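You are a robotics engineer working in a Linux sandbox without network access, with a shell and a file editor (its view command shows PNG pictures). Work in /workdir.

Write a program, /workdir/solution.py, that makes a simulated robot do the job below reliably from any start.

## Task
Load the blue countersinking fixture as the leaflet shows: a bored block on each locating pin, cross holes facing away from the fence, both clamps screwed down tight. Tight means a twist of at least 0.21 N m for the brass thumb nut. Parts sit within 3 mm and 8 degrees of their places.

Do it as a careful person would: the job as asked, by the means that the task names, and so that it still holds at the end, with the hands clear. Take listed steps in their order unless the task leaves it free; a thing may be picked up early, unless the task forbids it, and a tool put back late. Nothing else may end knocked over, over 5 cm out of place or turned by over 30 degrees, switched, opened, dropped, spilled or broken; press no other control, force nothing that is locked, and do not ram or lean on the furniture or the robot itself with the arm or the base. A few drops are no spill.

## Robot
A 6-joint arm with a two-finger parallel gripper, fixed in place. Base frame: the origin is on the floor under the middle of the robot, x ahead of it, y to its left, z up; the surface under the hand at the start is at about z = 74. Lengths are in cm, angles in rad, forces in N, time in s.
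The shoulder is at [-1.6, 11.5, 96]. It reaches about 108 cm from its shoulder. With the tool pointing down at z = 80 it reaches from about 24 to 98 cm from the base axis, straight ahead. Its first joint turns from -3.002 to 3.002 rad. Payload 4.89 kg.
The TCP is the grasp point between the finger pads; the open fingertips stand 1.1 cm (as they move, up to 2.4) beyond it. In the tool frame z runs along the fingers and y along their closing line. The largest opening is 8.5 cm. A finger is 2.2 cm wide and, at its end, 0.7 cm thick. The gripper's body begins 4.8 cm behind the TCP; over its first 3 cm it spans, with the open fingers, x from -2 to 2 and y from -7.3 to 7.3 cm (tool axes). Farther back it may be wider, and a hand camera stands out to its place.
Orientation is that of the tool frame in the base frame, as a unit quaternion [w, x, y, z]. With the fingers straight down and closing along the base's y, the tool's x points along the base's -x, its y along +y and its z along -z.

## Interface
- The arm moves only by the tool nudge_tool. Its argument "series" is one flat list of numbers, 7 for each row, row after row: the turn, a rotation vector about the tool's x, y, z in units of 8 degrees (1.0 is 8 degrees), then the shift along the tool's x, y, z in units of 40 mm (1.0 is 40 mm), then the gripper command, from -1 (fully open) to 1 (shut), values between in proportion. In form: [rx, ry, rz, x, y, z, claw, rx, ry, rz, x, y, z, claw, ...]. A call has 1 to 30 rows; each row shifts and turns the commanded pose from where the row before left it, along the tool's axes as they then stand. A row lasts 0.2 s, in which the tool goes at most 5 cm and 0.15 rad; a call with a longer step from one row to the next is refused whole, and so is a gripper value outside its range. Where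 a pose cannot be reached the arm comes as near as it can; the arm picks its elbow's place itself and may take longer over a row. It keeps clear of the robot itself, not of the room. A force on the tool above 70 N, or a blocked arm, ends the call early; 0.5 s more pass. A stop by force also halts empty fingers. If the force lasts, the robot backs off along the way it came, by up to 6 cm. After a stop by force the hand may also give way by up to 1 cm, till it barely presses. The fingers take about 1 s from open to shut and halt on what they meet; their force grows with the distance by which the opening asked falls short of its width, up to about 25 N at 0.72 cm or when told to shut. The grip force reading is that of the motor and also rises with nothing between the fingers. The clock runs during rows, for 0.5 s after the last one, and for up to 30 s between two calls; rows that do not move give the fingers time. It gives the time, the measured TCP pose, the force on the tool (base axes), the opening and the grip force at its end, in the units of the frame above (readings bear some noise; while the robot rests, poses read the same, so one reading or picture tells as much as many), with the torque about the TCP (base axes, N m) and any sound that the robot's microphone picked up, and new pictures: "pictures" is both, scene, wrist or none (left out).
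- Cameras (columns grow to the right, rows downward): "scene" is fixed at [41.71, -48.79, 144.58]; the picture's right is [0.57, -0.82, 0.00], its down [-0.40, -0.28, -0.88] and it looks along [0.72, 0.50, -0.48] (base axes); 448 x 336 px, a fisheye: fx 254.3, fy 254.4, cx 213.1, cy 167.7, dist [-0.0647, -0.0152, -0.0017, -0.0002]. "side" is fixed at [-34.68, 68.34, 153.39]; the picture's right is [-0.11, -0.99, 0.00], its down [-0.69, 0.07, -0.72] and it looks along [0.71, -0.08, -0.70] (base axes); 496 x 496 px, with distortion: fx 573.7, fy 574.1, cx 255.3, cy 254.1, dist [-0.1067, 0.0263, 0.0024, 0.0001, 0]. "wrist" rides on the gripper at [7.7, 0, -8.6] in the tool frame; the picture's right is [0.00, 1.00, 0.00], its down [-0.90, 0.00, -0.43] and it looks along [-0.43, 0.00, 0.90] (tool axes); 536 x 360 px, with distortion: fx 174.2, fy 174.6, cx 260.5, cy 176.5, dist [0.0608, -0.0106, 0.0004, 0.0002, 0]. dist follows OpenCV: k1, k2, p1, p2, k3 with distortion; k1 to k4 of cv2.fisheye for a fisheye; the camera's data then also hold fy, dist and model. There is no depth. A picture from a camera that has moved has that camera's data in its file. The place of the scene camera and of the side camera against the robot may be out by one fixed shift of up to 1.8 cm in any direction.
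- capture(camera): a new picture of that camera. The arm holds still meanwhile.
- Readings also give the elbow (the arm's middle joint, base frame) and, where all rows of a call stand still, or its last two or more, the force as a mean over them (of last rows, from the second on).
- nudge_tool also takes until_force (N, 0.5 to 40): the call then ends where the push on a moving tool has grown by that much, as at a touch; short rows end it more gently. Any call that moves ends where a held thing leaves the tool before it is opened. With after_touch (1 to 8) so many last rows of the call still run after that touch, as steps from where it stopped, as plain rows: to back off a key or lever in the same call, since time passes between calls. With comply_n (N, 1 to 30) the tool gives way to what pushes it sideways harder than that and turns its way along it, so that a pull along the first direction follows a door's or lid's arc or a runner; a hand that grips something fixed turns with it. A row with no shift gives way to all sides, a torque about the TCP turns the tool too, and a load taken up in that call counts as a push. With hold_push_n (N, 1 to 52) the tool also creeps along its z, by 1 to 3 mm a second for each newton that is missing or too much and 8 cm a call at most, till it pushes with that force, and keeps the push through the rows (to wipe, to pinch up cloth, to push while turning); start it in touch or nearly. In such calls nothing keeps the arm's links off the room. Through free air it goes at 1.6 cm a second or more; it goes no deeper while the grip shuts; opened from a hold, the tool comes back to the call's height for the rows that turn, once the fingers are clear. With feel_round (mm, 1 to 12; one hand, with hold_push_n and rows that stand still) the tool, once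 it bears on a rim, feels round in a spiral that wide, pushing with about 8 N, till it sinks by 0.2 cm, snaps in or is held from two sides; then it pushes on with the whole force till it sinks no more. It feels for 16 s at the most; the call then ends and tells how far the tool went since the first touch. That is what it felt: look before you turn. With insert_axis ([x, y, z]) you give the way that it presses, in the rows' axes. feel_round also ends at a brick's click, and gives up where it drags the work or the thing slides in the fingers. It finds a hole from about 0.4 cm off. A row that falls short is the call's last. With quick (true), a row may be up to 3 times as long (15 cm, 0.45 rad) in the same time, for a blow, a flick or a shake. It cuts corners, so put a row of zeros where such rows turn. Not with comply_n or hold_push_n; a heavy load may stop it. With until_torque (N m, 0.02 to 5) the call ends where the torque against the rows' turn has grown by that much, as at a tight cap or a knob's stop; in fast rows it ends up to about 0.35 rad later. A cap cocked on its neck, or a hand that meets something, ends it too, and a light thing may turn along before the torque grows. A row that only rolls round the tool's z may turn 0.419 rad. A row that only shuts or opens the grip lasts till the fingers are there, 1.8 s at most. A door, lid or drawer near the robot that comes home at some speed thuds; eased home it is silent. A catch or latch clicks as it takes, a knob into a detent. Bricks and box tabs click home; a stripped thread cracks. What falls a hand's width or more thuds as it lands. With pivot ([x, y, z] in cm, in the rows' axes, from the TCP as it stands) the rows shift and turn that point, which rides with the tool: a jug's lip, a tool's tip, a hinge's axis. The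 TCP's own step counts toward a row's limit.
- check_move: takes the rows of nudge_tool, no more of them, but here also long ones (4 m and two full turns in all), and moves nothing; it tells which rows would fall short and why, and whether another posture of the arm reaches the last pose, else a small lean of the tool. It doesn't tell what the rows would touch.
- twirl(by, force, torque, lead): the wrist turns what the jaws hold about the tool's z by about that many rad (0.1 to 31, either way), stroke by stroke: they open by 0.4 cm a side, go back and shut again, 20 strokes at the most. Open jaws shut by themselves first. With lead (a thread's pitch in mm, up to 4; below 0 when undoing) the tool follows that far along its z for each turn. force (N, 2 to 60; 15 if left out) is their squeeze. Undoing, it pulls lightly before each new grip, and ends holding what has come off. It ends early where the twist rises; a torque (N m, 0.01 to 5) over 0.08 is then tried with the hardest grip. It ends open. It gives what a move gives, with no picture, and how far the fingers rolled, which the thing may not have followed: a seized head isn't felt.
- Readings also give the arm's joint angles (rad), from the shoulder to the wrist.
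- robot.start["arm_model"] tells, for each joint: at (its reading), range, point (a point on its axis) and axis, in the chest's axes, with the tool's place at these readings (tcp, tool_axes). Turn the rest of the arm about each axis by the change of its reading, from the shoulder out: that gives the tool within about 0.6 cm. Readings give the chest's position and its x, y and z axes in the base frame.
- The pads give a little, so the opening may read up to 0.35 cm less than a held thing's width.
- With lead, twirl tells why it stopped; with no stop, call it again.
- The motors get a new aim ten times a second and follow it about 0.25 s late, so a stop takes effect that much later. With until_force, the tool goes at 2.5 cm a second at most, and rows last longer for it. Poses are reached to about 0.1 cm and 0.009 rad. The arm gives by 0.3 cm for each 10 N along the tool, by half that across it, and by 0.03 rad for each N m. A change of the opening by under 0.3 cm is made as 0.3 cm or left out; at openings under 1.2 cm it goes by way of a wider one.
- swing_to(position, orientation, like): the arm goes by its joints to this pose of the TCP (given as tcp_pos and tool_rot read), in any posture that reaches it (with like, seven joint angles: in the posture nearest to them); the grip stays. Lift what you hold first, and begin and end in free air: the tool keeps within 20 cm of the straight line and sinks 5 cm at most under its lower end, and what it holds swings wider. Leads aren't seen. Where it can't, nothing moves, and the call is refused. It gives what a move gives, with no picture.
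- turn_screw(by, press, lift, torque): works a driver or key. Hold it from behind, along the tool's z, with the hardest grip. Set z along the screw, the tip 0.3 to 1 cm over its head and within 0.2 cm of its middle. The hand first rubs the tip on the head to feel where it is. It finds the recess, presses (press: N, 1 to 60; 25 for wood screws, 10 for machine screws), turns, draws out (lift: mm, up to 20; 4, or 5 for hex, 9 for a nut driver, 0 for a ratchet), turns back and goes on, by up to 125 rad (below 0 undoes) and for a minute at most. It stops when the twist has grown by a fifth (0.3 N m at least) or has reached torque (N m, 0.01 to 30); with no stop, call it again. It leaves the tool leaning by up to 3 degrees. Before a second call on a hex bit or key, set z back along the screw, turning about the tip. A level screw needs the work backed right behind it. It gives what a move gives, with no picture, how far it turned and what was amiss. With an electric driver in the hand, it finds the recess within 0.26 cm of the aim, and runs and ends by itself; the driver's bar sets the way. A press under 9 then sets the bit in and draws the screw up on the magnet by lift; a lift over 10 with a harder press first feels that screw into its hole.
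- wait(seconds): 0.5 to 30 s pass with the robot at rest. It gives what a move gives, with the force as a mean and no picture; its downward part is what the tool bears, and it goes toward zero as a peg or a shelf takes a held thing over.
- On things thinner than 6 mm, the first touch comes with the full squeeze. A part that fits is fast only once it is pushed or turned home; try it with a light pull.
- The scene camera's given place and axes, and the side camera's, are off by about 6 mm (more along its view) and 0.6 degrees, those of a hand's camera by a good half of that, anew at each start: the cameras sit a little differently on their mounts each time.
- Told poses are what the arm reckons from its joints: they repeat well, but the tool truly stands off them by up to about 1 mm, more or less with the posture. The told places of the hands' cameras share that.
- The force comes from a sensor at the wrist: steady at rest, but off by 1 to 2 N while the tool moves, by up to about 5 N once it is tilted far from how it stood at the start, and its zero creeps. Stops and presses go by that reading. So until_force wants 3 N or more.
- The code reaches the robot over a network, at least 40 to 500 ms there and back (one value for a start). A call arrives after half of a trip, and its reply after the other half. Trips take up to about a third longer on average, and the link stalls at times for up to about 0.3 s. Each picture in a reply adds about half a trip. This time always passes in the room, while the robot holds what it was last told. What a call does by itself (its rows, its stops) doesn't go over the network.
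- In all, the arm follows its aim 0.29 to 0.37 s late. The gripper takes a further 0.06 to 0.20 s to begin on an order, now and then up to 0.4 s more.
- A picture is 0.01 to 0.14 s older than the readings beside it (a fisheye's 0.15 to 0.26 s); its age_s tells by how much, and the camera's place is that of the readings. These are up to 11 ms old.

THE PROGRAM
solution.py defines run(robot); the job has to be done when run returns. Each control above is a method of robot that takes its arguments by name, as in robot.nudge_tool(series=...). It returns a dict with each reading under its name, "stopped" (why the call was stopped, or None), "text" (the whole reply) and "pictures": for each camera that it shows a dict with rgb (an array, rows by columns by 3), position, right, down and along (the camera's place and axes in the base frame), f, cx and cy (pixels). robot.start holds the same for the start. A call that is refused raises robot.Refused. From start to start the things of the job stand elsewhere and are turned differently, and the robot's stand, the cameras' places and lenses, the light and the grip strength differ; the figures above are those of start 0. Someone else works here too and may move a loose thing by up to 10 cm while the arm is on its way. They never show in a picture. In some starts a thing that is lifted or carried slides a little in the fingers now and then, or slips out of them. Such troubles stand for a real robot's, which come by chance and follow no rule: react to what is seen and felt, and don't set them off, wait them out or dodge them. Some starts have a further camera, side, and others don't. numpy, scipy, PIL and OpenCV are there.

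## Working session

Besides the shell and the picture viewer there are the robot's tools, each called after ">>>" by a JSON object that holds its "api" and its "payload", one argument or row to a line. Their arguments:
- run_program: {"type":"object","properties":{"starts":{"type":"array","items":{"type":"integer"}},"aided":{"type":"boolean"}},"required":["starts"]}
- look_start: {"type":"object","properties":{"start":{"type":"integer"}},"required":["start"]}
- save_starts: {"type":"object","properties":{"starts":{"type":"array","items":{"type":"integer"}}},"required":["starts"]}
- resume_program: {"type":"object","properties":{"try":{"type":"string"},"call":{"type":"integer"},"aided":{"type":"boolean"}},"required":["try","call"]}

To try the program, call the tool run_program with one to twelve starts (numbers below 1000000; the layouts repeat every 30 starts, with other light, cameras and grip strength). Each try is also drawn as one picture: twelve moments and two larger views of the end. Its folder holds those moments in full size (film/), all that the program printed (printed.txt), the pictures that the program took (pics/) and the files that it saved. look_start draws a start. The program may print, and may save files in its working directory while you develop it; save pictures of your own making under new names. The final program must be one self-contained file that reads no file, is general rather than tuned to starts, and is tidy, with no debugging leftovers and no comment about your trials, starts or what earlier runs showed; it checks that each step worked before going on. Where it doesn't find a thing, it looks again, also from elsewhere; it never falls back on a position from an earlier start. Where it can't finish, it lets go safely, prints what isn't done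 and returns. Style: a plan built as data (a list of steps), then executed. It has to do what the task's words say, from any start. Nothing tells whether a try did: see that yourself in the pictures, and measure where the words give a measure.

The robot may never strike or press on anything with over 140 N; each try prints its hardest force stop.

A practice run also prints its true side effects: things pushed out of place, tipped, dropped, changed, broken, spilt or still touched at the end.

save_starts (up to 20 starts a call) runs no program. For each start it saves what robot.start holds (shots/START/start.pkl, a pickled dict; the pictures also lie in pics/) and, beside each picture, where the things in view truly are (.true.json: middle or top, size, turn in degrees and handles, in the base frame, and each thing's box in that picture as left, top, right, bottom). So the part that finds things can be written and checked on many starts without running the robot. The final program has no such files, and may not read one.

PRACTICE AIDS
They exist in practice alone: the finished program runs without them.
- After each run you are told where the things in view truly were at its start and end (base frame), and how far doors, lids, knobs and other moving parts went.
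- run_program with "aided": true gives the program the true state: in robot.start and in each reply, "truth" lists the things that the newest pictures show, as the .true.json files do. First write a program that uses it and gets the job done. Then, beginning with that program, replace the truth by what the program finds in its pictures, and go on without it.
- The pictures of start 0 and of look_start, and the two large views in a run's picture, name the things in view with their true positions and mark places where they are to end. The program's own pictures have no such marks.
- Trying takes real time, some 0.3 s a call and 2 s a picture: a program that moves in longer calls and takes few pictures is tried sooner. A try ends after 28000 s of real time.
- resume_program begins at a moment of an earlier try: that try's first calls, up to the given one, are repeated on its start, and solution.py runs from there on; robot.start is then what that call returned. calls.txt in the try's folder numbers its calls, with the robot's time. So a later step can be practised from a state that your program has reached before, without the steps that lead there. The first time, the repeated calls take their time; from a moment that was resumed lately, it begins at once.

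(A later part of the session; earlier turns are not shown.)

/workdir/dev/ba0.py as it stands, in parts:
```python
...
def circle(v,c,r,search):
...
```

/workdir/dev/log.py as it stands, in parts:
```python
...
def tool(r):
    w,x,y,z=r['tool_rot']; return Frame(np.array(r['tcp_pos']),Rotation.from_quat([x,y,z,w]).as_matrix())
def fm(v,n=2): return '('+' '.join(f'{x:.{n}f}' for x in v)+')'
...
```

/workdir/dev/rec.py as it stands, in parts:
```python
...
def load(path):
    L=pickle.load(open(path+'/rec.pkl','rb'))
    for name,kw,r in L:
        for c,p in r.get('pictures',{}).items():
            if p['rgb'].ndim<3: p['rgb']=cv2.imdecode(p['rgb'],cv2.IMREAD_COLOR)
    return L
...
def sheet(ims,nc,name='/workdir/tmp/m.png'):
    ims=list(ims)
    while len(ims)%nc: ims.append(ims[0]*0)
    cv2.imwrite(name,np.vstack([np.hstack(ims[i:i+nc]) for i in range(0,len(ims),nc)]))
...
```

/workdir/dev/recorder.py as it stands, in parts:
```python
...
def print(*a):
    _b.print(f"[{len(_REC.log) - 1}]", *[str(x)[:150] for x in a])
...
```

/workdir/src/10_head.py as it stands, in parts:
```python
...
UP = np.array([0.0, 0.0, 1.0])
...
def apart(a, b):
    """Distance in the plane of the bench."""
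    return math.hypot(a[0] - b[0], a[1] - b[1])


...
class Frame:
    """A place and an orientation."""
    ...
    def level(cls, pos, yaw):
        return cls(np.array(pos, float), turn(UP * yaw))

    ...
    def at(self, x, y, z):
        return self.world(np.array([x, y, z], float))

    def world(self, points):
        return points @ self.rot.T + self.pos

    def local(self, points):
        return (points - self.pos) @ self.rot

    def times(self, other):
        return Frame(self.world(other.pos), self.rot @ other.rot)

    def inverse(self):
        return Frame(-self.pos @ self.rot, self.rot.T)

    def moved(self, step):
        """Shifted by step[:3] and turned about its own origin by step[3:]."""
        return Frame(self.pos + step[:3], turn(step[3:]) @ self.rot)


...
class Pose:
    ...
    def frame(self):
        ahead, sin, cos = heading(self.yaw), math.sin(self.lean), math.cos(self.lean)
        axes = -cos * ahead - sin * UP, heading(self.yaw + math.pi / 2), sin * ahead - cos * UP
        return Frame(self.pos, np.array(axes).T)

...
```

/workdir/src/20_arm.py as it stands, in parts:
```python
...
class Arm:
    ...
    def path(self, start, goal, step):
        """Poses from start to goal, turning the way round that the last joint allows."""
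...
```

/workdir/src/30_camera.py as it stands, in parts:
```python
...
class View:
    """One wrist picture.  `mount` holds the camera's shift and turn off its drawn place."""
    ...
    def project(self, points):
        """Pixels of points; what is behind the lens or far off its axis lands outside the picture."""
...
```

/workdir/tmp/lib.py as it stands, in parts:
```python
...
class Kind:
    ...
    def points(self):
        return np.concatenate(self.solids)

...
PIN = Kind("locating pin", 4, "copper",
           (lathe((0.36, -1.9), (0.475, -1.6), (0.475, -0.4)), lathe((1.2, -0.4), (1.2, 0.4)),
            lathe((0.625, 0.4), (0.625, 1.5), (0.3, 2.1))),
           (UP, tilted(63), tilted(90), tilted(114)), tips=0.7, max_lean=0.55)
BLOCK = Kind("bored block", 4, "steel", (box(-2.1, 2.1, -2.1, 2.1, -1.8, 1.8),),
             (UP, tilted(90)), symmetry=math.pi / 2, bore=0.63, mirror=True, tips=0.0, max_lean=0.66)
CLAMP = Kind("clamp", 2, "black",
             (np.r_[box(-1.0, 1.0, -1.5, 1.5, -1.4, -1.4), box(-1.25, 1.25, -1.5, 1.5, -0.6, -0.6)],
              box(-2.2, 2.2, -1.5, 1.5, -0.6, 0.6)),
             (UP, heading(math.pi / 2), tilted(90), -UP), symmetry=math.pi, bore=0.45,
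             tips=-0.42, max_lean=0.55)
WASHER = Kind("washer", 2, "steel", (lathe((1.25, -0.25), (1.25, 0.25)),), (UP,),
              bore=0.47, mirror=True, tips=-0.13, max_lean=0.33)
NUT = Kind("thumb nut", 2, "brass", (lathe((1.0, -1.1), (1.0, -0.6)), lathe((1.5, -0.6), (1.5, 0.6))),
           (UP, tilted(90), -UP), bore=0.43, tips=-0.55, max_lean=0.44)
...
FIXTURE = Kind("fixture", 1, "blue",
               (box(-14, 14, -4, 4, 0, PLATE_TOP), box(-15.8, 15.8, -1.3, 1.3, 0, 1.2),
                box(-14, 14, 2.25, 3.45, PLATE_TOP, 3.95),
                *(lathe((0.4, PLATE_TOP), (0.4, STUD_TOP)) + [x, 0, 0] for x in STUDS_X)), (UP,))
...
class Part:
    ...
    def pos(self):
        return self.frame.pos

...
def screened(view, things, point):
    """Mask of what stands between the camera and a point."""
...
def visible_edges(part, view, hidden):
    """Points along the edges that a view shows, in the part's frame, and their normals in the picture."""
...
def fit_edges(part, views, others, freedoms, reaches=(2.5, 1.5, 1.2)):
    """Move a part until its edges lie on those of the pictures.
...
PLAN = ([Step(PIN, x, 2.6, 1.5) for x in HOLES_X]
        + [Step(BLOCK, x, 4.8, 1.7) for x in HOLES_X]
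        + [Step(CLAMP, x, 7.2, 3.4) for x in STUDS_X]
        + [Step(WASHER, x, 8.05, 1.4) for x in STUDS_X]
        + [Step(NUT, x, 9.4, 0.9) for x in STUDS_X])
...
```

```bash
cd /workdir && cat dev/log.py dev/rec.py dev/recorder.py dev/data.py; ls runs | tail -20; ls runs/012_start0; cat build.sh; nproc; free -g
```

```text
"""python3 dev/log.py RUN first last : one line a call"""
import sys,pickle,math; sys.path[:0]=['/workdir/tmp','/workdir/dev']
from lib import *
def tool(r):
    w,x,y,z=r['tool_rot']; return Frame(np.array(r['tcp_pos']),Rotation.from_quat([x,y,z,w]).as_matrix())
def fm(v,n=2): return '('+' '.join(f'{x:.{n}f}' for x in v)+')'
SK=('complete','carry_out','go','look','look_from')
def line(i,n,k,r):
    if 'tcp_pos' not in r: return f'{i} {n}'
    T=tool(r); p=Pose.of(T); f=Frame.level(*r['_fix']) if '_fix' in r else Frame.level([0,0,0],0)
    st=r.get('stopped') or ''; st=st.replace('stopped in row','row').replace('the force on the tool changed by as much as was asked','FORCE').split('; the commanded')[0][:110]
    oor=[str(v)[:70] for kk,v in r.items() if kk.startswith('out of reach')]
    heard=[l for l in r['text'].split('\n') if 'heard' in l or 'sound' in l]
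    near=[t for t in r.get('truth') or [] if apart(t['centre'],T.pos)<4 and 'tilt' in t]
    near=sorted(near,key=lambda t:np.linalg.norm(t['centre']-T.pos))[:1]
    tr=[f"{t['name'][-6:]}{fm(f.local(np.array(t['centre'])),1)} y{math.degrees(wrap(math.radians(t['yaw'])-f.yaw)):.0f} t{t['tilt']}" for t in near]
    return f"{i} {r['t']:.0f}s {'.'.join(s for s in r.get('_stack',[]) if s not in SK)} {fm(f.local(T.pos))} y{math.degrees(wrap(p.yaw-f.yaw)):.0f} l{math.degrees(p.lean):.0f} w{r['width']:.2f} F{fm(r['force'],0)} Tz{r['torque'][2]:.2f} {'P ' if r['pictures'] else ''}{st} {' '.join(oor+heard+tr)}"
if __name__=='__main__':
    L=pickle.load(open(f'/workdir/runs/{sys.argv[1]}/rec.pkl','rb')); last=None
    for i in range(int(sys.argv[2]),min(len(L),int(sys.argv[3])+1)):
        if L[i][2].get('_step')!=last: last=L[i][2].get('_step'); print('--',last)
        print(line(i,*L[i]))
"""helpers to read recorded tries"""
import sys,pickle,cv2,numpy as np
def load(path):
    L=pickle.load(open(path+'/rec.pkl','rb'))
    for name,kw,r in L:
        for c,p in r.get('pictures',{}).items():
            if p['rgb'].ndim<3: p['rgb']=cv2.imdecode(p['rgb'],cv2.IMREAD_COLOR)
    return L
def pics(L): return [(i,r) for i,(n,k,r) in enumerate(L) if r.get('pictures')]
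def sheet(ims,nc,name='/workdir/tmp/m.png'):
    ims=list(ims)
    while len(ims)%nc: ims.append(ims[0]*0)
    cv2.imwrite(name,np.vstack([np.hstack(ims[i:i+nc]) for i in range(0,len(ims),nc)]))
if __name__=='__main__':
    L=load(sys.argv[1]); P=pics(L)
    idx=eval(sys.argv[2]) if sys.argv[2]!='all' else [i for i,r in P]
    nc=int(sys.argv[3]); sc=float(sys.argv[4]); crop=eval(sys.argv[5]) if len(sys.argv)>5 else None
    ims=[]
    for i,r in P:
        if i not in idx: continue
        im=r['pictures']['wrist']['rgb'][:,:,::-1].copy()
        if crop: im=im[crop[1]:crop[3],crop[0]:crop[2]]
        im=cv2.resize(im,None,fx=sc,fy=sc,interpolation=cv2.INTER_CUBIC)
        cv2.putText(im,str(i),(5,20),0,0.6,(0,0,255),2); ims.append(im)
    sheet(ims,nc)


# ---- practice only
import pickle as _pickle, time as _time, sys as _sys, builtins as _b
_run = run
_LOG = []
class _Recorder:
    def __init__(s, robot):
        s._r, s.start, s.Refused, s.log = robot, robot.start, robot.Refused, [("start", {}, s._strip(robot.start))]
    def _strip(s, r):
        r = dict(r)
        r["pictures"] = {c: dict(p, rgb=cv2.imencode(".png", np.asarray(p["rgb"]))[1]) for c, p in (r.get("pictures") or {}).items() if c == "wrist"}
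        return r
    def __getattr__(s, name):
        def call(**kw):
            r = getattr(s._r, name)(**kw)
            f, stack, job, step = _sys._getframe(1), [], None, None
            while f:
                if isinstance(f.f_locals.get("self"), Job):
                    job = f.f_locals["self"]; stack.append(f.f_code.co_name)
                    if isinstance(f.f_locals.get("step"), Step): step = f.f_locals["step"]
                f = f.f_back
            d = s._strip(r); d["_stack"] = stack[::-1]; d["_step"] = str(step)
            if job is not None and job.fixture is not None:
                d["_fix"] = (job.fixture.pos, job.fixture.yaw); d["_mount"] = job.mount
                d["_held"] = job.held and (job.held[0].kind.name, job.held[1].tool.pos, job.held[1].tool.rot)
            s.log.append((name, kw, d))
            return r
        return call
def print(*a):
    _b.print(f"[{len(_REC.log) - 1}]", *[str(x)[:150] for x in a])
def run(robot):
    global _REC
    _REC = _Recorder(robot)
    try:
        _run(_REC)
    finally:
        _pickle.dump(_REC.log, open("rec.pkl", "wb"))
        _b.print("cpu", round(_time.process_time()))
"""recorded collection runs as (start, fixture, views, truth)"""
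import sys,glob,re,pickle; sys.path[:0]=['/workdir/tmp','/workdir/dev']
from lib import *; from rec import *
np.set_printoptions(precision=2,suppress=True,linewidth=170)
NAMES={'locating pin':'pin','bored steel block':'block','bridge clamp':'clamp','thick washer':'washer','brass thumb nut':'nut','locating pin stand':'stand','fixture leaflet':'leaflet'}
def runs(pat='runs/00[78]*'):
    for d in sorted(glob.glob('/workdir/'+pat)):
        t=open(d+'/printed.txt').read()
        m=re.search(r'fixture \[(.*?)\] (\S+) mount \[(.*?)\] \[(.*?)\]',t)
        if not m: continue
        f=Frame.level(np.array(m[1].split(),float),math.radians(float(m[2])))
        mount=np.r_[np.array(m[3].split(),float),np.radians(np.array(m[4].split(),float))]
        R=[r for i,r in pics(load(d))]
        V=[View(r,mount) for r in R]
        T={}
        for r in R[-24:]:
            for x in r.get('truth') or []:
                if x['name'] in NAMES: T[x['name'],tuple(x['centre'])]=dict(x,kind=NAMES[x['name']])
        yield d.split('start')[-1],f,V,list(T.values()),R
008_start19
008_start2
008_start20
008_start24
008_start26
008_start27
008_start29
008_start3
008_start4
008_start5
008_start8
009_start0
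010_start0
011_start0
012_start0
012_start1
012_start10
012_start12
012_start6
012_start7
calls.txt
film
film.png
pics
printed.txt
rec.pkl
solution.py
cd /workdir; cat src/*.py > tmp/lib.py; cat src/*.py dev/recorder.py > solution.py; python3 -c "import solution"; python3 -m pyflakes tmp/lib.py 2>/dev/null; wc -l tmp/lib.py
2
               total        used        free      shared  buff/cache   available
Mem:               3           0           3           0           0           3
Swap:              0           0           0
```

```bash
cd /workdir && cat runs/012_start12/printed.txt | cut -c1-220; python3 dev/log.py 012_start12 10 60 | cut -c1-250
```

```text
[35] locating pin at -3.8 cm: the locating pin does not go on
[48] locating pin at -3.8 cm: the arm was stopped: stopped in row 3: the force on the tool changed by as much as was asked; the commanded pose now lies on 
[65] locating pin at -3.8 cm: the arm was stopped: stopped in row 3: the force on the tool changed by as much as was asked; the commanded pose now lies on 
[82] locating pin at -3.8 cm: the arm was stopped: stopped in row 3: the force on the tool changed by as much as was asked; the commanded pose now lies on 
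[85] locating pin at -3.8 cm: the arm was stopped: stopped in row 8: the held thing left the tool; the commanded pose is now the measured one
[98] locating pin at -3.8 cm: the arm was stopped: stopped in row 3: the force on the tool changed by as much as was asked; the commanded pose now lies on 
[115] locating pin at -3.8 cm: the arm was stopped: stopped in row 3: the force on the tool changed by as much as was asked; the commanded pose now lies on 
[131] locating pin at -3.8 cm: the arm was stopped: stopped in row 5: the held thing left the tool; the commanded pose is now the measured one
[131] Stopped: gave up on the locating pin at -3.8 cm. Not done: locating pin at -3.8 cm, locating pin at +3.8 cm, locating pin at +10.6 cm, bored block at 
cpu 151
-- None
10 29s calibrate (0.03 -1.54 14.52) y90 l0 w0.00 F(0 -0 0) Tz0.01  
11 33s calibrate (0.07 -1.55 6.01) y90 l0 w0.00 F(-0 0 0) Tz0.02  
12 37s calibrate (0.06 -1.50 4.57) y90 l0 w0.00 F(0 0 1) Tz0.03 row 17: FORCE 
13 39s calibrate (0.07 -1.55 14.55) y90 l0 w0.00 F(0 0 -1) Tz-0.01  
14 42s survey (0.07 -7.95 19.51) y90 l-0 w8.51 F(0 0 -0) Tz0.01 P  
15 45s survey (24.07 -7.96 19.46) y90 l-0 w8.51 F(-0 0 0) Tz0.02 P  mb nut(25.9 -5.1 0.8) y-161 t0
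16 48s survey (27.02 7.01 19.48) y90 l14 w8.51 F(-0 0 -0) Tz-0.03 P  
17 51s survey (0.01 6.95 19.47) y90 l15 w8.51 F(1 -1 -0) Tz0.03 P  
18 55s survey (-26.25 6.22 19.51) y90 l15 w8.51 F(1 -0 -0) Tz0.01 P  
19 58s survey (-23.91 -8.03 19.47) y90 l0 w8.51 F(0 0 -0) Tz0.01 P   block(-25.4 -8.1 1.8) y20 t0
-- locating pin at -10.6 cm
20 84s pick (21.50 -23.22 10.24) y61 l25 w2.84 F(2 -0 0) Tz0.04 P  ng pin(21.6 -22.9 2.0) y1 t0
21 88s pick (21.51 -23.28 5.35) y63 l25 w2.84 F(2 -0 0) Tz0.04  ng pin(21.6 -22.9 2.0) y1 t0
22 89s pick (21.50 -23.29 5.34) y63 l25 w1.23 F(2 -1 0) Tz0.04  ng pin(21.6 -22.9 2.0) y1 t1
23 94s insert.lower_onto (-10.89 -0.20 8.33) y30 l25 w1.23 F(2 0 0) Tz-0.01 P  ng pin(-10.6 -0.0 5.0) y-29 t0
24 95s insert.lower_onto (-10.91 -0.20 7.92) y30 l25 w1.23 F(2 -0 0) Tz-0.01  ng pin(-10.6 -0.0 4.6) y-29 t0
25 98s insert.lower_onto (-10.94 -0.21 6.05) y30 l25 w1.23 F(2 0 1) Tz0.00 row 14: FORCE ng pin(-10.6 -0.0 2.7) y-29 t0
26 100s insert.let_go (-10.94 -0.21 6.05) y30 l25 w1.91 F(2 -0 1) Tz0.00  ng pin(-10.6 -0.0 2.7) y-29 t0
27 101s  (-10.92 -0.21 12.50) y30 l25 w1.91 F(2 0 -0) Tz-0.05 P  ng pin(-10.6 -0.0 2.7) y-29 t0
-- locating pin at -3.8 cm
28 108s pick (28.98 -18.46 10.30) y89 l25 w2.84 F(1 0 -0) Tz0.02 P  ng pin(28.9 -18.1 2.0) y77 t0
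29 111s pick (28.98 -18.49 5.28) y90 l25 w2.84 F(1 0 -0) Tz0.00  ng pin(28.9 -18.1 2.0) y77 t0
30 112s pick (28.99 -18.50 5.28) y90 l25 w1.23 F(1 -0 0) Tz0.00  ng pin(28.9 -18.2 2.0) y77 t2
31 117s insert.lower_onto (-3.46 -0.17 8.24) y150 l25 w1.21 F(-2 1 -1) Tz-0.13 P  ng pin(-3.8 -0.0 4.4) y138 t1
32 118s insert.lower_onto (-3.43 -0.20 7.92) y150 l26 w1.21 F(-2 2 2) Tz-0.11  ng pin(-3.7 -0.1 4.1) y138 t0
33 121s insert.lower_onto (-3.50 -0.14 6.57) y150 l25 w1.21 F(-1 1 -0) Tz-0.09 row 12: FORCE ng pin(-3.8 -0.0 2.7) y138 t0
34 129s insert.feel_for_hole (-3.23 -0.46 7.12) y150 l25 w0.00 F(-1 -0 0) Tz-0.09 row 4: it sank and bears again, or is held from two sides ng pin(-3.9 0.1 2.7) y136 t0
35 131s insert (-3.19 -0.46 7.09) y150 l25 w0.00 F(-1 -0 -0) Tz-0.10 row 5: FORCE ng pin(-3.9 0.1 2.7) y137 t0
36 133s recover (-3.24 -0.46 7.03) y150 l25 w0.79 F(-1 0 -0) Tz-0.10  ng pin(-3.9 0.1 2.7) y137 t0
37 134s recover (-3.25 -0.45 12.04) y150 l25 w0.79 F(-1 -0 -1) Tz-0.12  ng pin(-3.9 0.1 2.7) y137 t0
38 138s recover.survey (-0.05 -8.00 19.53) y90 l0 w8.51 F(0 0 0) Tz0.01 P  
39 142s recover.survey (23.97 -7.99 19.49) y90 l0 w8.51 F(-1 0 0) Tz0.00 P  mb nut(25.9 -5.1 0.8) y-161 t0
40 144s recover.survey (26.96 6.99 19.50) y90 l14 w8.51 F(0 -1 -0) Tz0.01 P  
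41 148s recover.survey (-0.01 7.04 19.47) y90 l14 w8.51 F(1 -0 -0) Tz-0.01 P  
42 151s recover.survey (-26.39 6.21 19.47) y90 l14 w8.51 F(0 -0 -0) Tz0.00 P  
43 155s recover.survey (-24.07 -7.98 19.56) y90 l-0 w8.51 F(-0 0 1) Tz0.03 P   block(-25.4 -8.1 1.8) y20 t0
44 175s pick (-25.75 11.06 10.28) y120 l25 w2.84 F(-0 0 -1) Tz-0.08 P  ng pin(-25.9 11.4 2.0) y102 t0
45 179s pick (-25.74 11.04 5.29) y123 l25 w2.84 F(-1 -0 -1) Tz-0.07  ng pin(-25.9 11.4 2.0) y102 t0
46 180s pick (-25.69 11.12 5.28) y123 l25 w1.23 F(-1 0 -0) Tz-0.09  ng pin(-25.8 11.5 2.0) y102 t0
47 184s insert.lower_onto (-3.58 -0.15 9.63) y150 l26 w1.23 F(-4 -1 26) Tz-0.10 P  ng pin(-4.0 0.1 6.7) y129 t1
48 186s insert.lower_onto (-3.65 -0.11 9.62) y150 l26 w1.23 F(-2 -1 3) Tz-0.12 row 3: FORCE ng pin(-4.0 0.1 6.7) y130 t2
49 187s recover (-3.75 -0.04 14.58) y150 l25 w1.23 F(-1 0 -2) Tz-0.10  ng pin(-4.1 0.1 11.6) y129 t2
50 190s recover.set_down (-22.38 1.19 10.08) y135 l25 w1.23 F(-1 0 -1) Tz-0.08  ng pin(-22.7 1.5 7.1) y114 t2
51 192s recover.set_down (-22.38 1.22 6.40) y135 l25 w1.23 F(-1 0 -1) Tz-0.11  ng pin(-22.7 1.5 3.4) y114 t2
52 196s recover.set_down (-22.43 1.24 4.96) y135 l25 w1.23 F(-1 0 -0) Tz-0.10 row 18: FORCE ng pin(-22.7 1.5 2.0) y115 t2
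53 198s recover.set_down.let_go (-22.43 1.24 4.96) y135 l25 w2.84 F(-1 0 -1) Tz-0.11  ng pin(-22.6 1.4 2.0) y115 t0
54 199s recover.set_down (-22.44 1.26 9.92) y135 l25 w2.84 F(-0 -0 -1) Tz-0.08  ng pin(-22.6 1.4 2.0) y115 t0
55 203s recover.survey (-0.03 -7.96 19.59) y90 l-0 w8.51 F(-0 0 0) Tz0.03 P  
56 207s recover.survey (24.01 -7.91 19.51) y90 l-0 w8.51 F(-0 1 -0) Tz0.01 P  mb nut(25.9 -5.1 0.8) y-161 t0
57 209s recover.survey (27.02 6.95 19.46) y90 l14 w8.51 F(0 -0 0) Tz0.00 P  
58 213s recover.survey (-0.04 7.01 19.45) y90 l14 w8.51 F(1 -0 -1) Tz0.03 P  
59 216s recover.survey (-26.39 6.25 19.42) y90 l14 w8.51 F(0 -1 0) Tz0.03 P  
60 220s recover.survey (-24.07 -8.05 19.52) y90 l0 w8.51 F(0 -0 0) Tz0.03 P   block(-25.4 -8.1 1.8) y20 t0
```

```bash
cd /workdir && cat > tmp/slides.py <<'EOF'
import sys; sys.path[:0]=['/workdir/dev']
from log import *
import glob
for d in sorted(glob.glob('/workdir/runs/'+sys.argv[1]+'*')):
    L=pickle.load(open(d+'/rec.pkl','rb')); ref=None; out=[]
    for i,(n,k,r) in enumerate(L):
        if not r.get('_held') or not r.get('truth'):
            ref=None; prev=r; continue
        def near(r):
            T=tool(r); t=min((t for t in r['truth'] if 'tilt' in t),key=lambda t:np.linalg.norm(t['centre']-T.world(np.array([0,0,2.5]))))
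            return T.local(np.array(t['centre'])),t,T
        if ref is None: ref=near(prev); first=True
        if r['pictures']:
            p,t,T=near(r); dv=p-ref[0]
            if np.linalg.norm(dv)>0.12 or abs(t['tilt']-ref[1]['tilt'])>3: out.append(f"{i} {r['_held'][0][-5:]} tool{fm(dv)} world{fm(T.rot@dv)} tilt {ref[1]['tilt']}->{t['tilt']} w{r['width']:.2f}")
            else: out.append('.')
    print(d[-12:],len(L),' | '.join(out))
EOF
python3 tmp/slides.py 012
```

```text
s/012_start0 232 . | . | 41 g pin tool(0.13 0.01 0.29) world(0.01 0.01 -0.32) tilt 0->0 w1.25 | 65 g pin tool(-1.84 3.10 9.48) world(-4.04 0.15 -9.29) tilt 63->115 w0.00 | 91 g pin tool(-0.04 0.03 0.04) world(0.01 0.03 -0.05) tilt 63->1 w1.25 | . | 116 block tool(0.01 -0.04 -0.19) world(-0.04 -0.02 0.19) tilt 0->0 w4.20 | 135 block tool(-0.09 -0.00 -0.16) world(0.06 -0.06 0.16) tilt 0->0 w4.20 | 154 block tool(0.10 0.03 -0.13) world(-0.05 0.09 0.13) tilt 0->0 w4.20 | 173 block tool(0.05 -0.01 -0.11) world(-0.05 0.03 0.11) tilt 0->0 w4.20 | 192 block tool(-0.04 -0.03 -0.18) world(0.01 -0.05 0.18) tilt 0->0 w4.20 | 211 block tool(0.01 -0.03 -0.17) world(-0.03 -0.01 0.17) tilt 0->0 w4.20 | 230 block tool(0.11 -0.04 -0.12) world(-0.10 0.05 0.12) tilt 0->0 w4.20
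s/012_start1 209 . | . | . | . | . | . | . | . | . | . | . | . | .
/012_start10 193 23 g pin tool(0.03 -0.12 -0.03) world(-0.07 -0.10 0.02) tilt 0->0 w1.24 | . | . | . | . | . | . | 84 block tool(-0.03 0.13 -0.05) world(-0.11 -0.07 0.05) tilt 0->0 w4.20 | 92 clamp tool(0.02 -0.17 0.04) world(0.11 -0.14 -0.04) tilt 0->1 w4.39 | .
/012_start12 132 . | 31 g pin tool(0.17 -0.03 0.54) world(0.00 0.08 -0.56) tilt 2->1 w1.21 | 47 g pin tool(-0.19 0.09 -0.29) world(-0.10 0.02 0.34) tilt 0->1 w1.23 | 64 g pin tool(-0.11 -0.05 -0.37) world(0.07 -0.05 0.38) tilt 2->1 w1.23 | 81 g pin tool(-0.13 -0.00 -0.33) world(0.01 -0.02 0.35) tilt 0->2 w1.23 | 97 g pin tool(-0.12 -0.00 -0.31) world(0.01 -0.03 0.33) tilt 2->1 w1.23 | 114 g pin tool(-0.10 -0.07 -0.38) world(0.10 -0.03 0.38) tilt 0->1 w1.23 | 131 g pin tool(5.34 -0.99 10.02) world(0.87 -0.74 -11.34) tilt 1->115 w0.00
s/012_start6 224 . | 40 g pin tool(3.49 -4.44 7.53) world(2.82 -3.44 -8.30) tilt 0->90 w0.00 | . | 75 g pin tool(-0.13 -0.01 0.15) world(0.13 0.12 -0.09) tilt 63->4 w1.25 | 99 g pin tool(-0.00 0.00 0.09) world(-0.03 -0.03 -0.08) tilt 63->1 w1.25 | . | . | . | 138 block tool(-0.13 -0.02 0.05) world(-0.13 0.02 -0.05) tilt 0->0 w4.21 | . | 154 clamp tool(-0.06 -0.01 0.28) world(0.01 0.06 -0.28) tilt 0->0 w4.39 | . | . | .
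s/012_start7 203 . | . | . | 50 g pin tool(0.09 0.03 0.30) world(-0.04 0.04 -0.31) tilt 1->0 w1.25 | 62 block tool(0.01 -0.02 0.29) world(-0.02 -0.01 -0.29) tilt 0->1 w4.20 | . | . | 112 block tool(-0.08 0.04 0.54) world(0.09 -0.03 -0.54) tilt 0->1 w4.20 | . | . | . | . | .
```

```bash
cd /workdir && for s in 0 1 6 7 10; do echo == $s; cut -c1-130 runs/012_start$s/printed.txt | head -12; done; python3 dev/log.py 012_start12 83 86 | cut -c1-250;  python3 dev/log.py 012_start0 60 66 | cut -c1-250
```

```text
== 0
[65] locating pin at +10.6 cm: the arm was stopped: stopped in row 5: the held thing left the tool; the commanded pose is now the 
[104] bored block at -10.6 cm: the bored block is not seen on its seat
[117] bored block at -10.6 cm: the arm was stopped: stopped in row 3: the force on the tool changed by as much as was asked; the c
[136] bored block at -10.6 cm: the arm was stopped: stopped in row 3: the force on the tool changed by as much as was asked; the c
[155] bored block at -10.6 cm: the arm was stopped: stopped in row 3: the force on the tool changed by as much as was asked; the c
[174] bored block at -10.6 cm: the arm was stopped: stopped in row 3: the force on the tool changed by as much as was asked; the c
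[193] bored block at -10.6 cm: the arm was stopped: stopped in row 3: the force on the tool changed by as much as was asked; the c
[212] bored block at -10.6 cm: the arm was stopped: stopped in row 3: the force on the tool changed by as much as was asked; the c
[231] bored block at -10.6 cm: the arm was stopped: stopped in row 3: the force on the tool changed by as much as was asked; the c
[231] Stopped: gave up on the bored block at -10.6 cm. Not done: bored block at -10.6 cm, bored block at -3.8 cm, bored block at +
cpu 123
== 1
[89] bored block at +3.8 cm: the bored block is no longer where it was
[99] bored block at +3.8 cm: the bored block is no longer where it was
cpu 50
Traceback (most recent call last):
  File "solution.py", line 1462, in run
    _run(_REC)
    ~~~~^^^^^^
  File "solution.py", line 1422, in run
== 6
[20] locating pin at -10.6 cm: the locating pin is no longer where it was
[40] locating pin at -3.8 cm: the arm was stopped: stopped in row 4: the held thing left the tool; the commanded pose is now the m
cpu 132
Traceback (most recent call last):
  File "solution.py", line 1462, in run
    _run(_REC)
    ~~~~^^^^^^
  File "solution.py", line 1422, in run
== 7
[76] bored block at -3.8 cm: the bored block was not gripped
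cpu 42
Traceback (most recent call last):
  File "solution.py", line 1462, in run
    _run(_REC)
    ~~~~^^^^^^
  File "solution.py", line 1422, in run
    job.complete(steps[0])
== 10
[104] clamp at +7.2 cm: the clamp is not seen on its seat
[118] clamp at +7.2 cm: the hand cannot get at the clamp
[140] clamp at +7.2 cm: no loose clamp is in sight
[148] clamp at +7.2 cm: the hand cannot get at the clamp
[162] clamp at +7.2 cm: the hand cannot get at the clamp
[170] clamp at +7.2 cm: the hand cannot get at the clamp
[178] clamp at +7.2 cm: the hand cannot get at the clamp
[192] clamp at +7.2 cm: the hand cannot get at the clamp
[192] Stopped: gave up on the clamp at +7.2 cm. Not done: clamp at +7.2 cm, washer at -7.2 cm, washer at +7.2 cm, thumb nut at -7.
cpu 63
-- locating pin at -3.8 cm
83 320s recover (-3.77 0.01 14.59) y150 l25 w1.23 F(-2 -0 -2) Tz-0.14  ng pin(-4.1 0.1 11.6) y158 t2
84 323s recover.set_down (-22.46 1.20 10.18) y135 l25 w1.23 F(-1 0 -1) Tz-0.08  ng pin(-22.7 1.5 7.2) y143 t3
85 325s recover.set_down (-22.43 1.09 6.57) y135 l25 w0.00 F(-1 -1 2) Tz-0.11 row 8: the held thing left the tool ng pin(-22.7 1.3 2.0) y145 t2
86 327s recover (-22.42 1.07 6.58) y135 l25 w0.79 F(-1 -0 -0) Tz-0.09  ng pin(-22.7 1.3 2.0) y145 t0
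-- locating pin at +10.6 cm
60 198s survey (-27.10 7.10 19.61) y90 l14 w8.53 F(-0 -1 1) Tz0.01 P   block(-28.8 6.8 1.8) y132 t0
61 202s survey (-24.02 -7.96 19.48) y90 l0 w8.53 F(0 0 0) Tz0.00 P  
62 220s pick (15.12 -8.14 8.41) y89 l-31 w2.85 F(0 -0 0) Tz-0.05 P  ng pin(15.2 -10.7 1.3) y-6 t63
63 224s pick (15.11 -8.02 3.37) y89 l-31 w2.85 F(1 0 0) Tz-0.06  ng pin(15.2 -10.7 1.3) y-6 t63
64 225s pick (15.11 -8.02 3.37) y89 l-31 w1.25 F(1 0 1) Tz-0.03  ng pin(15.1 -10.8 1.3) y-4 t63
65 227s insert.lower_onto (14.81 -7.43 12.79) y93 l-27 w0.00 F(1 0 -0) Tz-0.04 P row 5: the held thing left the tool 
66 228s recover (14.78 -7.43 12.84) y93 l-26 w0.80 F(1 -0 0) Tz-0.05  
```

```bash
cd /workdir && cat > tmp/held.py <<'EOF'
import sys; sys.path[:0]=['/workdir/dev']
from log import *
from rec import *
items=[('12',23),('12',31),('7',62),('7',112),('6',154),('6',75),('1',None),('10',92)]
ims=[]
for s,i in items:
    L=load(f'/workdir/runs/012_start{s}')
    if i is None: idx=[j for j,(n,k,r) in enumerate(L) if r.get('_held') and r['pictures']][-3:]
    else: idx=[i]
    for i in idx:
        r=L[i][2]; v=View(r,r['_mount'])
        im=r['pictures']['wrist']['rgb'][100:280,175:345,::-1].copy(); im=cv2.resize(im,None,fx=1.7,fy=1.7,interpolation=cv2.INTER_CUBIC)
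        cv2.putText(im,f'{s}:{i}',(5,20),0,0.6,(0,0,255),2); ims.append(im)
sheet(ims,5)
EOF
python3 tmp/held.py
```

```text
(no output)
```

View /workdir/tmp/m.png

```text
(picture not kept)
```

```bash
cd /workdir && cat > tmp/sits.py <<'EOF'
import sys,glob; sys.path[:0]=['/workdir/dev']
from log import *
from rec import *
ims=[]
for d in sorted(glob.glob('/workdir/runs/012*')):
    L=load(d); out=[]
    for i,(n,k,r) in enumerate(L):
        if r.get('_stack',[])[-3:]==['carry_out','look','go']:
            f=Frame.level(*r['_fix']); j=[str(s) for s in PLAN].index(r['_step']); st=PLAN[j]
            things=[Part(FIXTURE,f)]+[Part(s.kind,Frame(f.at(s.x,0,s.z),f.rot)) for s in PLAN[:j]]
            part=Part(st.kind,Frame(f.at(st.x,0,st.z),f.rot)); v=View(r,r['_mount'])
            seen,e=fit_edges(part,[v],things,np.diag([0.03,0.03,0.3,0,0,0.05])[[0,1,2,5]])
            dz=seen.pos[2]-part.pos[2]
            out.append(f'{i}{st.kind.name[-3:]} e{e:.2f} z{dz:.2f}')
            if e<0.45 or abs(dz)>0.2:
                im=r['pictures']['wrist']['rgb'][:,:,::-1].copy(); im=cv2.resize(im,None,fx=2.5,fy=2.5,interpolation=cv2.INTER_CUBIC)
                E,_=visible_edges(part,v,screened(v,things,part.pos))
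                for p in v.project(part.frame.world(E)): cv2.circle(im,tuple(int(x) for x in (p+0.5)*2.5),1,(0,255,0),-1)
                c=(v.project(part.pos)*2.5).astype(int); im=im[c[1]-130:c[1]+130,c[0]-130:c[0]+130].copy()
                cv2.putText(im,f'{d[-2:]}:{i}',(5,20),0,0.6,(0,0,255),2); ims.append(im)
    print(d[-3:],' | '.join(out))
sheet(ims[:15],5)
EOF
python3 tmp/sits.py
```

```text
rt0 29pin e0.80 z0.13 | 37pin e0.82 z-0.06 | 47pin e0.86 z0.06 | 95pin e0.96 z-0.22 | 104ock e0.76 z-0.26
rt1 27pin e0.69 z0.10 | 35pin e0.79 z0.08 | 45pin e0.75 z0.11 | 53pin e0.77 z0.01 | 62ock e0.59 z-0.06 | 70ock e0.65 z-0.14 | 117ock e0.88 z-0.07 | 125ock e0.92 z-0.01 | 135amp e0.65 z0.03 | 143amp e0.75 z-0.07 | 151her e0.89 z0.13 | 159her e0.84 z-0.06
t10 27pin e0.78 z0.03 | 35pin e0.68 z0.08 | 43pin e0.76 z0.09 | 51pin e0.65 z0.03 | 59ock e0.83 z-0.18 | 69ock e0.75 z0.01 | 78ock e0.86 z-0.12 | 88ock e0.91 z-0.13 | 96amp e0.90 z-0.23 | 104amp e0.89 z-0.26
t12 27pin e0.77 z0.06
rt6 36pin e0.89 z0.04 | 56pin e0.87 z-0.04 | 81pin e0.81 z0.01 | 103pin e0.92 z-0.23 | 113ock e0.88 z-0.16 | 122ock e0.86 z-0.08 | 132ock e0.89 z-0.08 | 142ock e0.92 z-0.10 | 150amp e0.83 z-0.07 | 158amp e0.79 z0.02 | 166her e0.86 z0.01 | 175her e0.83 z-0.10
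rt7 27pin e0.69 z0.06 | 35pin e0.71 z0.09 | 45pin e0.64 z-0.00 | 56pin e0.72 z0.07 | 72ock e0.85 z0.00 | 95ock e0.80 z-0.08 | 106ock e0.79 z-0.12 | 122ock e0.79 z0.04 | 130amp e0.79 z-0.18 | 138amp e0.83 z-0.16 | 146her e0.94 z-0.08 | 154her e0.85 z-0.00
```

View /workdir/tmp/m.png

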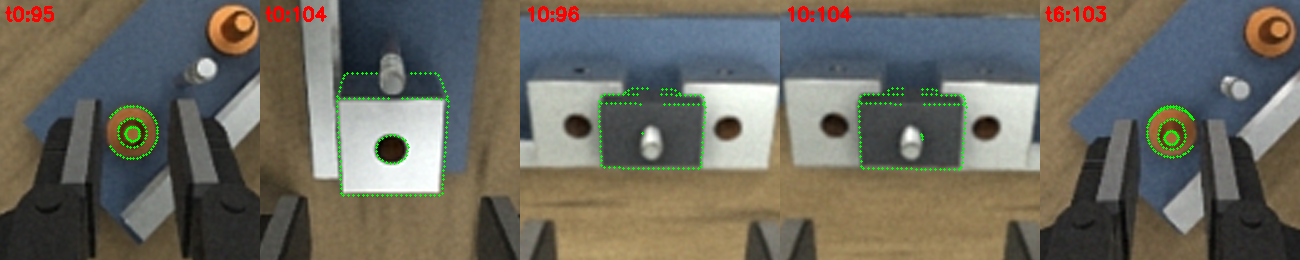

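```bash
cd /workdir && ls shots | head -40 | tr '\n' ' '; ls shots/0 shots/0/pics; cat > tmp/lay.py <<'EOF'
import sys,json,glob; sys.path[:0]=['/workdir/dev']
from log import *
S={'locating pin':'P','bored steel block':'B','bridge clamp':'C','thick washer':'W','brass thumb nut':'N'}
for s in range(30):
    T={}
    for f in glob.glob(f'/workdir/shots/{s}/pics/*.true.json'):
        j=json.load(open(f)); j=j if isinstance(j,list) else j.get('things',j)
        for t in j: T[t['name'],tuple(t.get('centre',t.get('top',[0])))]=t
    st=[t for t in T.values() if t['name']=='locating pin stand']
    pins=[t for t in T.values() if t['name']=='locating pin']
    if st:
        F=Frame.level(st[0]['centre'],math.radians(st[0]['yaw']))
        print(s,st[0].get('size'),[fm(F.local(np.array(p['centre'])),1) for p in pins if apart(p['centre'],F.pos)<10])
EOF
python3 tmp/lay.py | head -32
```

```text
0 1 10 11 12 13 14 15 16 17 18 19 2 20 21 22 23 24 25 26 27 28 29 3 30 31 32 33 34 35 36 37 38 39 4 5 6 7 8 9 shots/0:
pics
start.pkl

shots/0/pics:
000_scene.json
000_scene.png
000_scene.true.json
000_side.json
000_side.png
000_side.true.json
000_wrist.json
000_wrist.png
000_wrist.true.json
0 [16.8, 4.8, 2.0] []
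1 [16.8, 4.8, 2.0] []
3 [16.8, 4.8, 2.0] ['(3.1 -6.6 1.0)']
5 [16.8, 4.8, 2.0] []
6 [16.8, 4.8, 2.0] ['(6.1 -6.9 1.0)']
7 [16.8, 4.8, 2.0] []
10 [16.8, 4.8, 2.0] []
13 [16.8, 4.8, 2.0] []
15 [16.8, 4.8, 2.0] []
16 [16.8, 4.8, 2.0] ['(-4.9 7.1 1.0)']
17 [16.8, 4.8, 2.0] ['(-3.1 -6.6 1.0)']
20 [16.8, 4.8, 2.0] ['(2.6 4.5 1.0)']
23 [16.8, 4.8, 2.0] ['(1.5 7.1 1.0)']
24 [16.8, 4.8, 2.0] []
25 [16.8, 4.8, 2.0] ['(5.4 -6.0 1.0)']
26 [16.8, 4.8, 2.0] ['(-8.6 4.0 0.2)']
```

```bash
cd /workdir && cat > tmp/hold2.py <<'EOF'
import sys,glob; sys.path[:0]=['/workdir/dev']
from log import *
from rec import *
K={k.name:k for k in (PIN,BLOCK,CLAMP,WASHER,NUT)}
rows=[]
for d in sorted(glob.glob('/workdir/runs/012*')):
    L=load(d)
    for i,(n,k,r) in enumerate(L):
        if r.get('_held') and r['pictures'] and r['width']>0.5 and not(d.endswith('t0') and i>104) and not(d.endswith('12') and i>35):
            kind=K[r['_held'][0]]; T=tool(r); part=Part(kind,T.times(Frame(*r['_held'][1:]).inverse())); v=View(r,r['_mount'])
            t=min((t for t in r['truth'] if 'tilt' in t),key=lambda t:np.linalg.norm(t['centre']-part.pos))
            z=kind.points[:,2]; true=np.array(t['centre'])-UP*(z.max()+z.min())/2
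            x,y,_=T.rot.T; ah=np.cross(y,UP); none=np.zeros(3)
            fr=np.array([np.r_[0.07*ah,none],np.r_[0.3*UP,none],np.r_[0.03*y,none]])
            fits=[fit_edges(replace(part,frame=part.frame.moved(np.r_[-UP*s,none])),[v],[],fr) for s in (0,0.35,0.7,1.05)]
            seen,e=max(fits,key=lambda f:f[1])
            B=np.array([ah,y,UP])
            rows.append((kind.name,B@(part.pos-true),B@(seen.pos-true),e,d[-2:],i,[round(f[1],2) for f in fits]))
for name in K:
    R=[r for r in rows if r[0]==name]
    a=np.array([r[1] for r in R]); b=np.array([r[2] for r in R])
    print(name,len(R),'before',fm(a.mean(0)),fm(a.std(0)),'after',fm(b.mean(0)),fm(b.std(0)),'e',fm([min(r[3] for r in R)]))
    for r in R:
        if abs(r[2][2])>0.2 or abs(r[1][2])>0.2 or abs(r[2][0])>0.12: print('   ',r[4],r[5],fm(r[1]),fm(r[2]),r[6])
EOF
python3 tmp/hold2.py
```

```text
locating pin 22 before (0.02 -0.02 0.06) (0.06 0.05 0.15) after (0.05 -0.01 0.01) (0.07 0.05 0.12) e (0.55)
    t0 41 (-0.01 -0.02 0.33) (-0.02 -0.02 0.05) [np.float64(0.42), np.float64(0.73), np.float64(0.33), np.float64(0.48)]
    t0 91 (0.04 -0.02 -0.04) (0.01 -0.03 -0.28) [np.float64(0.66), np.float64(0.64), np.float64(0.61), np.float64(0.6)]
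    t1 23 (0.07 -0.05 -0.08) (0.14 -0.04 -0.06) [np.float64(0.63), np.float64(0.41), np.float64(0.3), np.float64(0.31)]
    t1 49 (0.09 0.04 0.03) (0.13 0.06 0.01) [np.float64(0.66), np.float64(0.29), np.float64(0.31), np.float64(0.29)]
    10 47 (0.13 -0.04 0.10) (0.18 -0.03 0.16) [np.float64(0.78), np.float64(0.4), np.float64(0.39), np.float64(0.3)]
    12 31 (-0.02 -0.03 0.57) (-0.04 -0.03 -0.00) [np.float64(0.46), np.float64(0.74), np.float64(0.72), np.float64(0.38)]
    t6 75 (-0.18 -0.03 0.05) (-0.14 -0.01 0.07) [np.float64(0.63), np.float64(0.39), np.float64(0.37), np.float64(0.4)]
    t6 99 (0.02 -0.01 0.08) (0.09 -0.03 -0.34) [np.float64(0.53), np.float64(0.53), np.float64(0.55), np.float64(0.53)]
    t7 50 (0.07 0.00 0.32) (0.10 -0.00 0.02) [np.float64(0.61), np.float64(0.6), np.float64(0.35), np.float64(0.39)]
bored block 17 before (-0.03 -0.02 0.07) (0.04 0.03 0.15) after (0.08 -0.02 -0.08) (0.07 0.03 0.10) e (0.38)
    t0 100 (-0.05 -0.01 -0.01) (0.17 -0.02 -0.20) [np.float64(0.82), np.float64(0.22), np.float64(0.19), np.float64(0.15)]
    10 55 (-0.00 -0.00 0.11) (0.17 -0.00 -0.04) [np.float64(0.73), np.float64(0.15), np.float64(0.21), np.float64(0.14)]
    10 74 (-0.02 -0.02 0.14) (0.16 -0.02 0.04) [np.float64(0.49), np.float64(0.14), np.float64(0.18), np.float64(0.15)]
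    10 84 (-0.02 -0.07 0.06) (0.12 -0.07 -0.08) [np.float64(0.6), np.float64(0.33), np.float64(0.15), np.float64(0.14)]
    t6 128 (-0.01 -0.03 0.00) (0.15 -0.02 -0.16) [np.float64(0.76), np.float64(0.57), np.float64(0.13), np.float64(0.17)]
    t7 62 (-0.05 0.03 0.30) (-0.06 0.02 0.03) [np.float64(0.62), np.float64(0.65), np.float64(0.45), np.float64(0.12)]
    t7 112 (-0.07 -0.06 0.55) (-0.09 -0.06 0.04) [np.float64(0.35), np.float64(0.69), np.float64(0.68), np.float64(0.16)]
clamp 8 before (0.03 0.01 0.05) (0.06 0.03 0.11) after (0.11 0.01 -0.08) (0.07 0.03 0.06) e (0.77)
    t1 129 (0.01 -0.03 -0.09) (0.11 -0.03 -0.21) [np.float64(0.77), np.float64(0.1), np.float64(0.21), np.float64(0.24)]
    10 92 (0.07 0.07 0.15) (0.18 0.07 0.01) [np.float64(0.78), np.float64(0.15), np.float64(0.21), np.float64(0.25)]
    10 100 (0.17 -0.02 0.10) (0.25 -0.02 -0.02) [np.float64(0.82), np.float64(0.2), np.float64(0.27), np.float64(0.27)]
    t6 154 (0.02 -0.01 0.27) (0.08 0.00 -0.09) [np.float64(0.87), np.float64(0.86), np.float64(0.87), np.float64(0.26)]
washer 6 before (-0.03 -0.00 -0.02) (0.05 0.02 0.05) after (-0.03 0.00 0.01) (0.05 0.03 0.06) e (0.68)
thumb nut 3 before (0.00 0.00 -0.03) (0.03 0.02 0.01) after (0.05 0.01 -0.04) (0.04 0.03 0.03) e (0.79)
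```

```bash
cd /workdir && cat > tmp/moves.py <<'EOF'
import sys,glob; sys.path[:0]=['/workdir/dev']
from log import *
for d in sorted(glob.glob('/workdir/runs/'+sys.argv[1]+'*')):
    L=pickle.load(open(d+'/rec.pkl','rb')); seen=[]; out=[]; fixt=None
    for i,(n,k,r) in enumerate(L):
        if '_fix' not in r or not r.get('truth') or i<13: continue
        f=Frame.level(*r['_fix']); T=tool(r)
        now=[t for t in r['truth'] if 'tilt' in t and t['centre'][2]<78 and abs(f.local(np.array(t['centre']))[:2]/[15,4.2]).max()>1]
        for t in now:
            old=[o for o in seen if o['name']==t['name'] and apart(o['centre'],t['centre'])<0.6]
            if not old:
                if i>20 and apart(t['centre'],T.pos)>0.0 and not r.get('_held'): out.append(f"{i} {t['name'][-6:]}{fm(f.local(np.array(t['centre'])),1)}t{t['tilt']} tcp{fm(f.local(T.pos),0)}")
                seen.append(t)
    print(d[-7:],' | '.join(out[:6]))
EOF
python3 tmp/moves.py 012; python3 dev/log.py 012_start7 73 77 | cut -c1-200;  python3 dev/log.py 012_start1 87 100 | cut -c1-160
```

```text
_start0 
_start1 
start10 134 d bush(62.0 -5.6 2.2)t0 tcp(34 -10 18) | 135 pillar(63.5 1.8 2.3)t0 tcp(36 7 20)
start12 
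_start6 
_start7 28 d bush(62.0 -5.5 2.3)t0 tcp(27 -9 10) | 75  block(-22.1 -6.5 1.8)t0 tcp(-18 -13 4)
-- bored block at -3.8 cm
73 258s find_cross_hole (-35.88 -17.51 10.07) y98 l-0 w5.75 F(0 1 1) Tz0.01 P  
74 263s pick (-17.81 -13.12 9.01) y170 l0 w5.75 F(1 0 1) Tz0.00 P   block(-17.6 -13.0 1.8) y170 t0
75 266s pick (-17.65 -12.95 4.07) y169 l0 w5.75 F(1 1 0) Tz-0.01  
76 268s pick (-17.65 -12.95 4.06) y169 l0 w0.00 F(2 1 1) Tz0.00  
77 269s recover (-17.65 -12.95 4.06) y169 l0 w0.80 F(1 1 0) Tz-0.01  
-- bored block at +3.8 cm
87 286s survey (-24.03 -8.05 19.45) y90 l-0 w8.51 F(1 0 -0) Tz0.01 P  
88 298s find_cross_hole (-22.35 -28.16 10.03) y153 l-0 w5.83 F(0 1 -0) Tz0.02 P  
89 305s find_cross_hole (-8.55 6.63 10.12) y-27 l0 w5.83 F(-0 0 -1) Tz0.00 P  
90 307s recover (-8.55 6.63 10.12) y-27 l0 w6.64 F(-0 -0 -0) Tz-0.01  
91 308s recover (-8.57 6.66 15.13) y-27 l0 w6.64 F(0 0 -1) Tz-0.02  
92 314s recover.survey (-0.03 -8.04 19.51) y90 l-0 w8.51 F(1 1 -1) Tz-0.01 P  
93 317s recover.survey (24.01 -8.03 19.47) y90 l-0 w8.51 F(0 0 -1) Tz-0.01 P  
94 320s recover.survey (26.98 6.96 19.52) y90 l15 w8.51 F(-0 1 -1) Tz-0.05 P  
95 324s recover.survey (-0.04 7.00 19.52) y90 l15 w8.51 F(0 1 -0) Tz-0.04 P  
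96 327s recover.survey (-25.86 5.39 19.48) y90 l15 w8.51 F(0 1 -1) Tz0.00 P  
97 330s recover.survey (-23.99 -8.01 19.46) y90 l-0 w8.51 F(-0 -0 -1) Tz0.00 P  
98 342s find_cross_hole (-22.49 -28.14 10.02) y152 l-0 w5.83 F(1 0 -0) Tz0.02 P  
99 349s find_cross_hole (-8.42 6.64 10.11) y-28 l0 w5.83 F(-0 0 -1) Tz0.00 P  
100 350s recover (-8.42 6.64 10.12) y-28 l0 w6.64 F(0 0 -1) Tz0.00  
```

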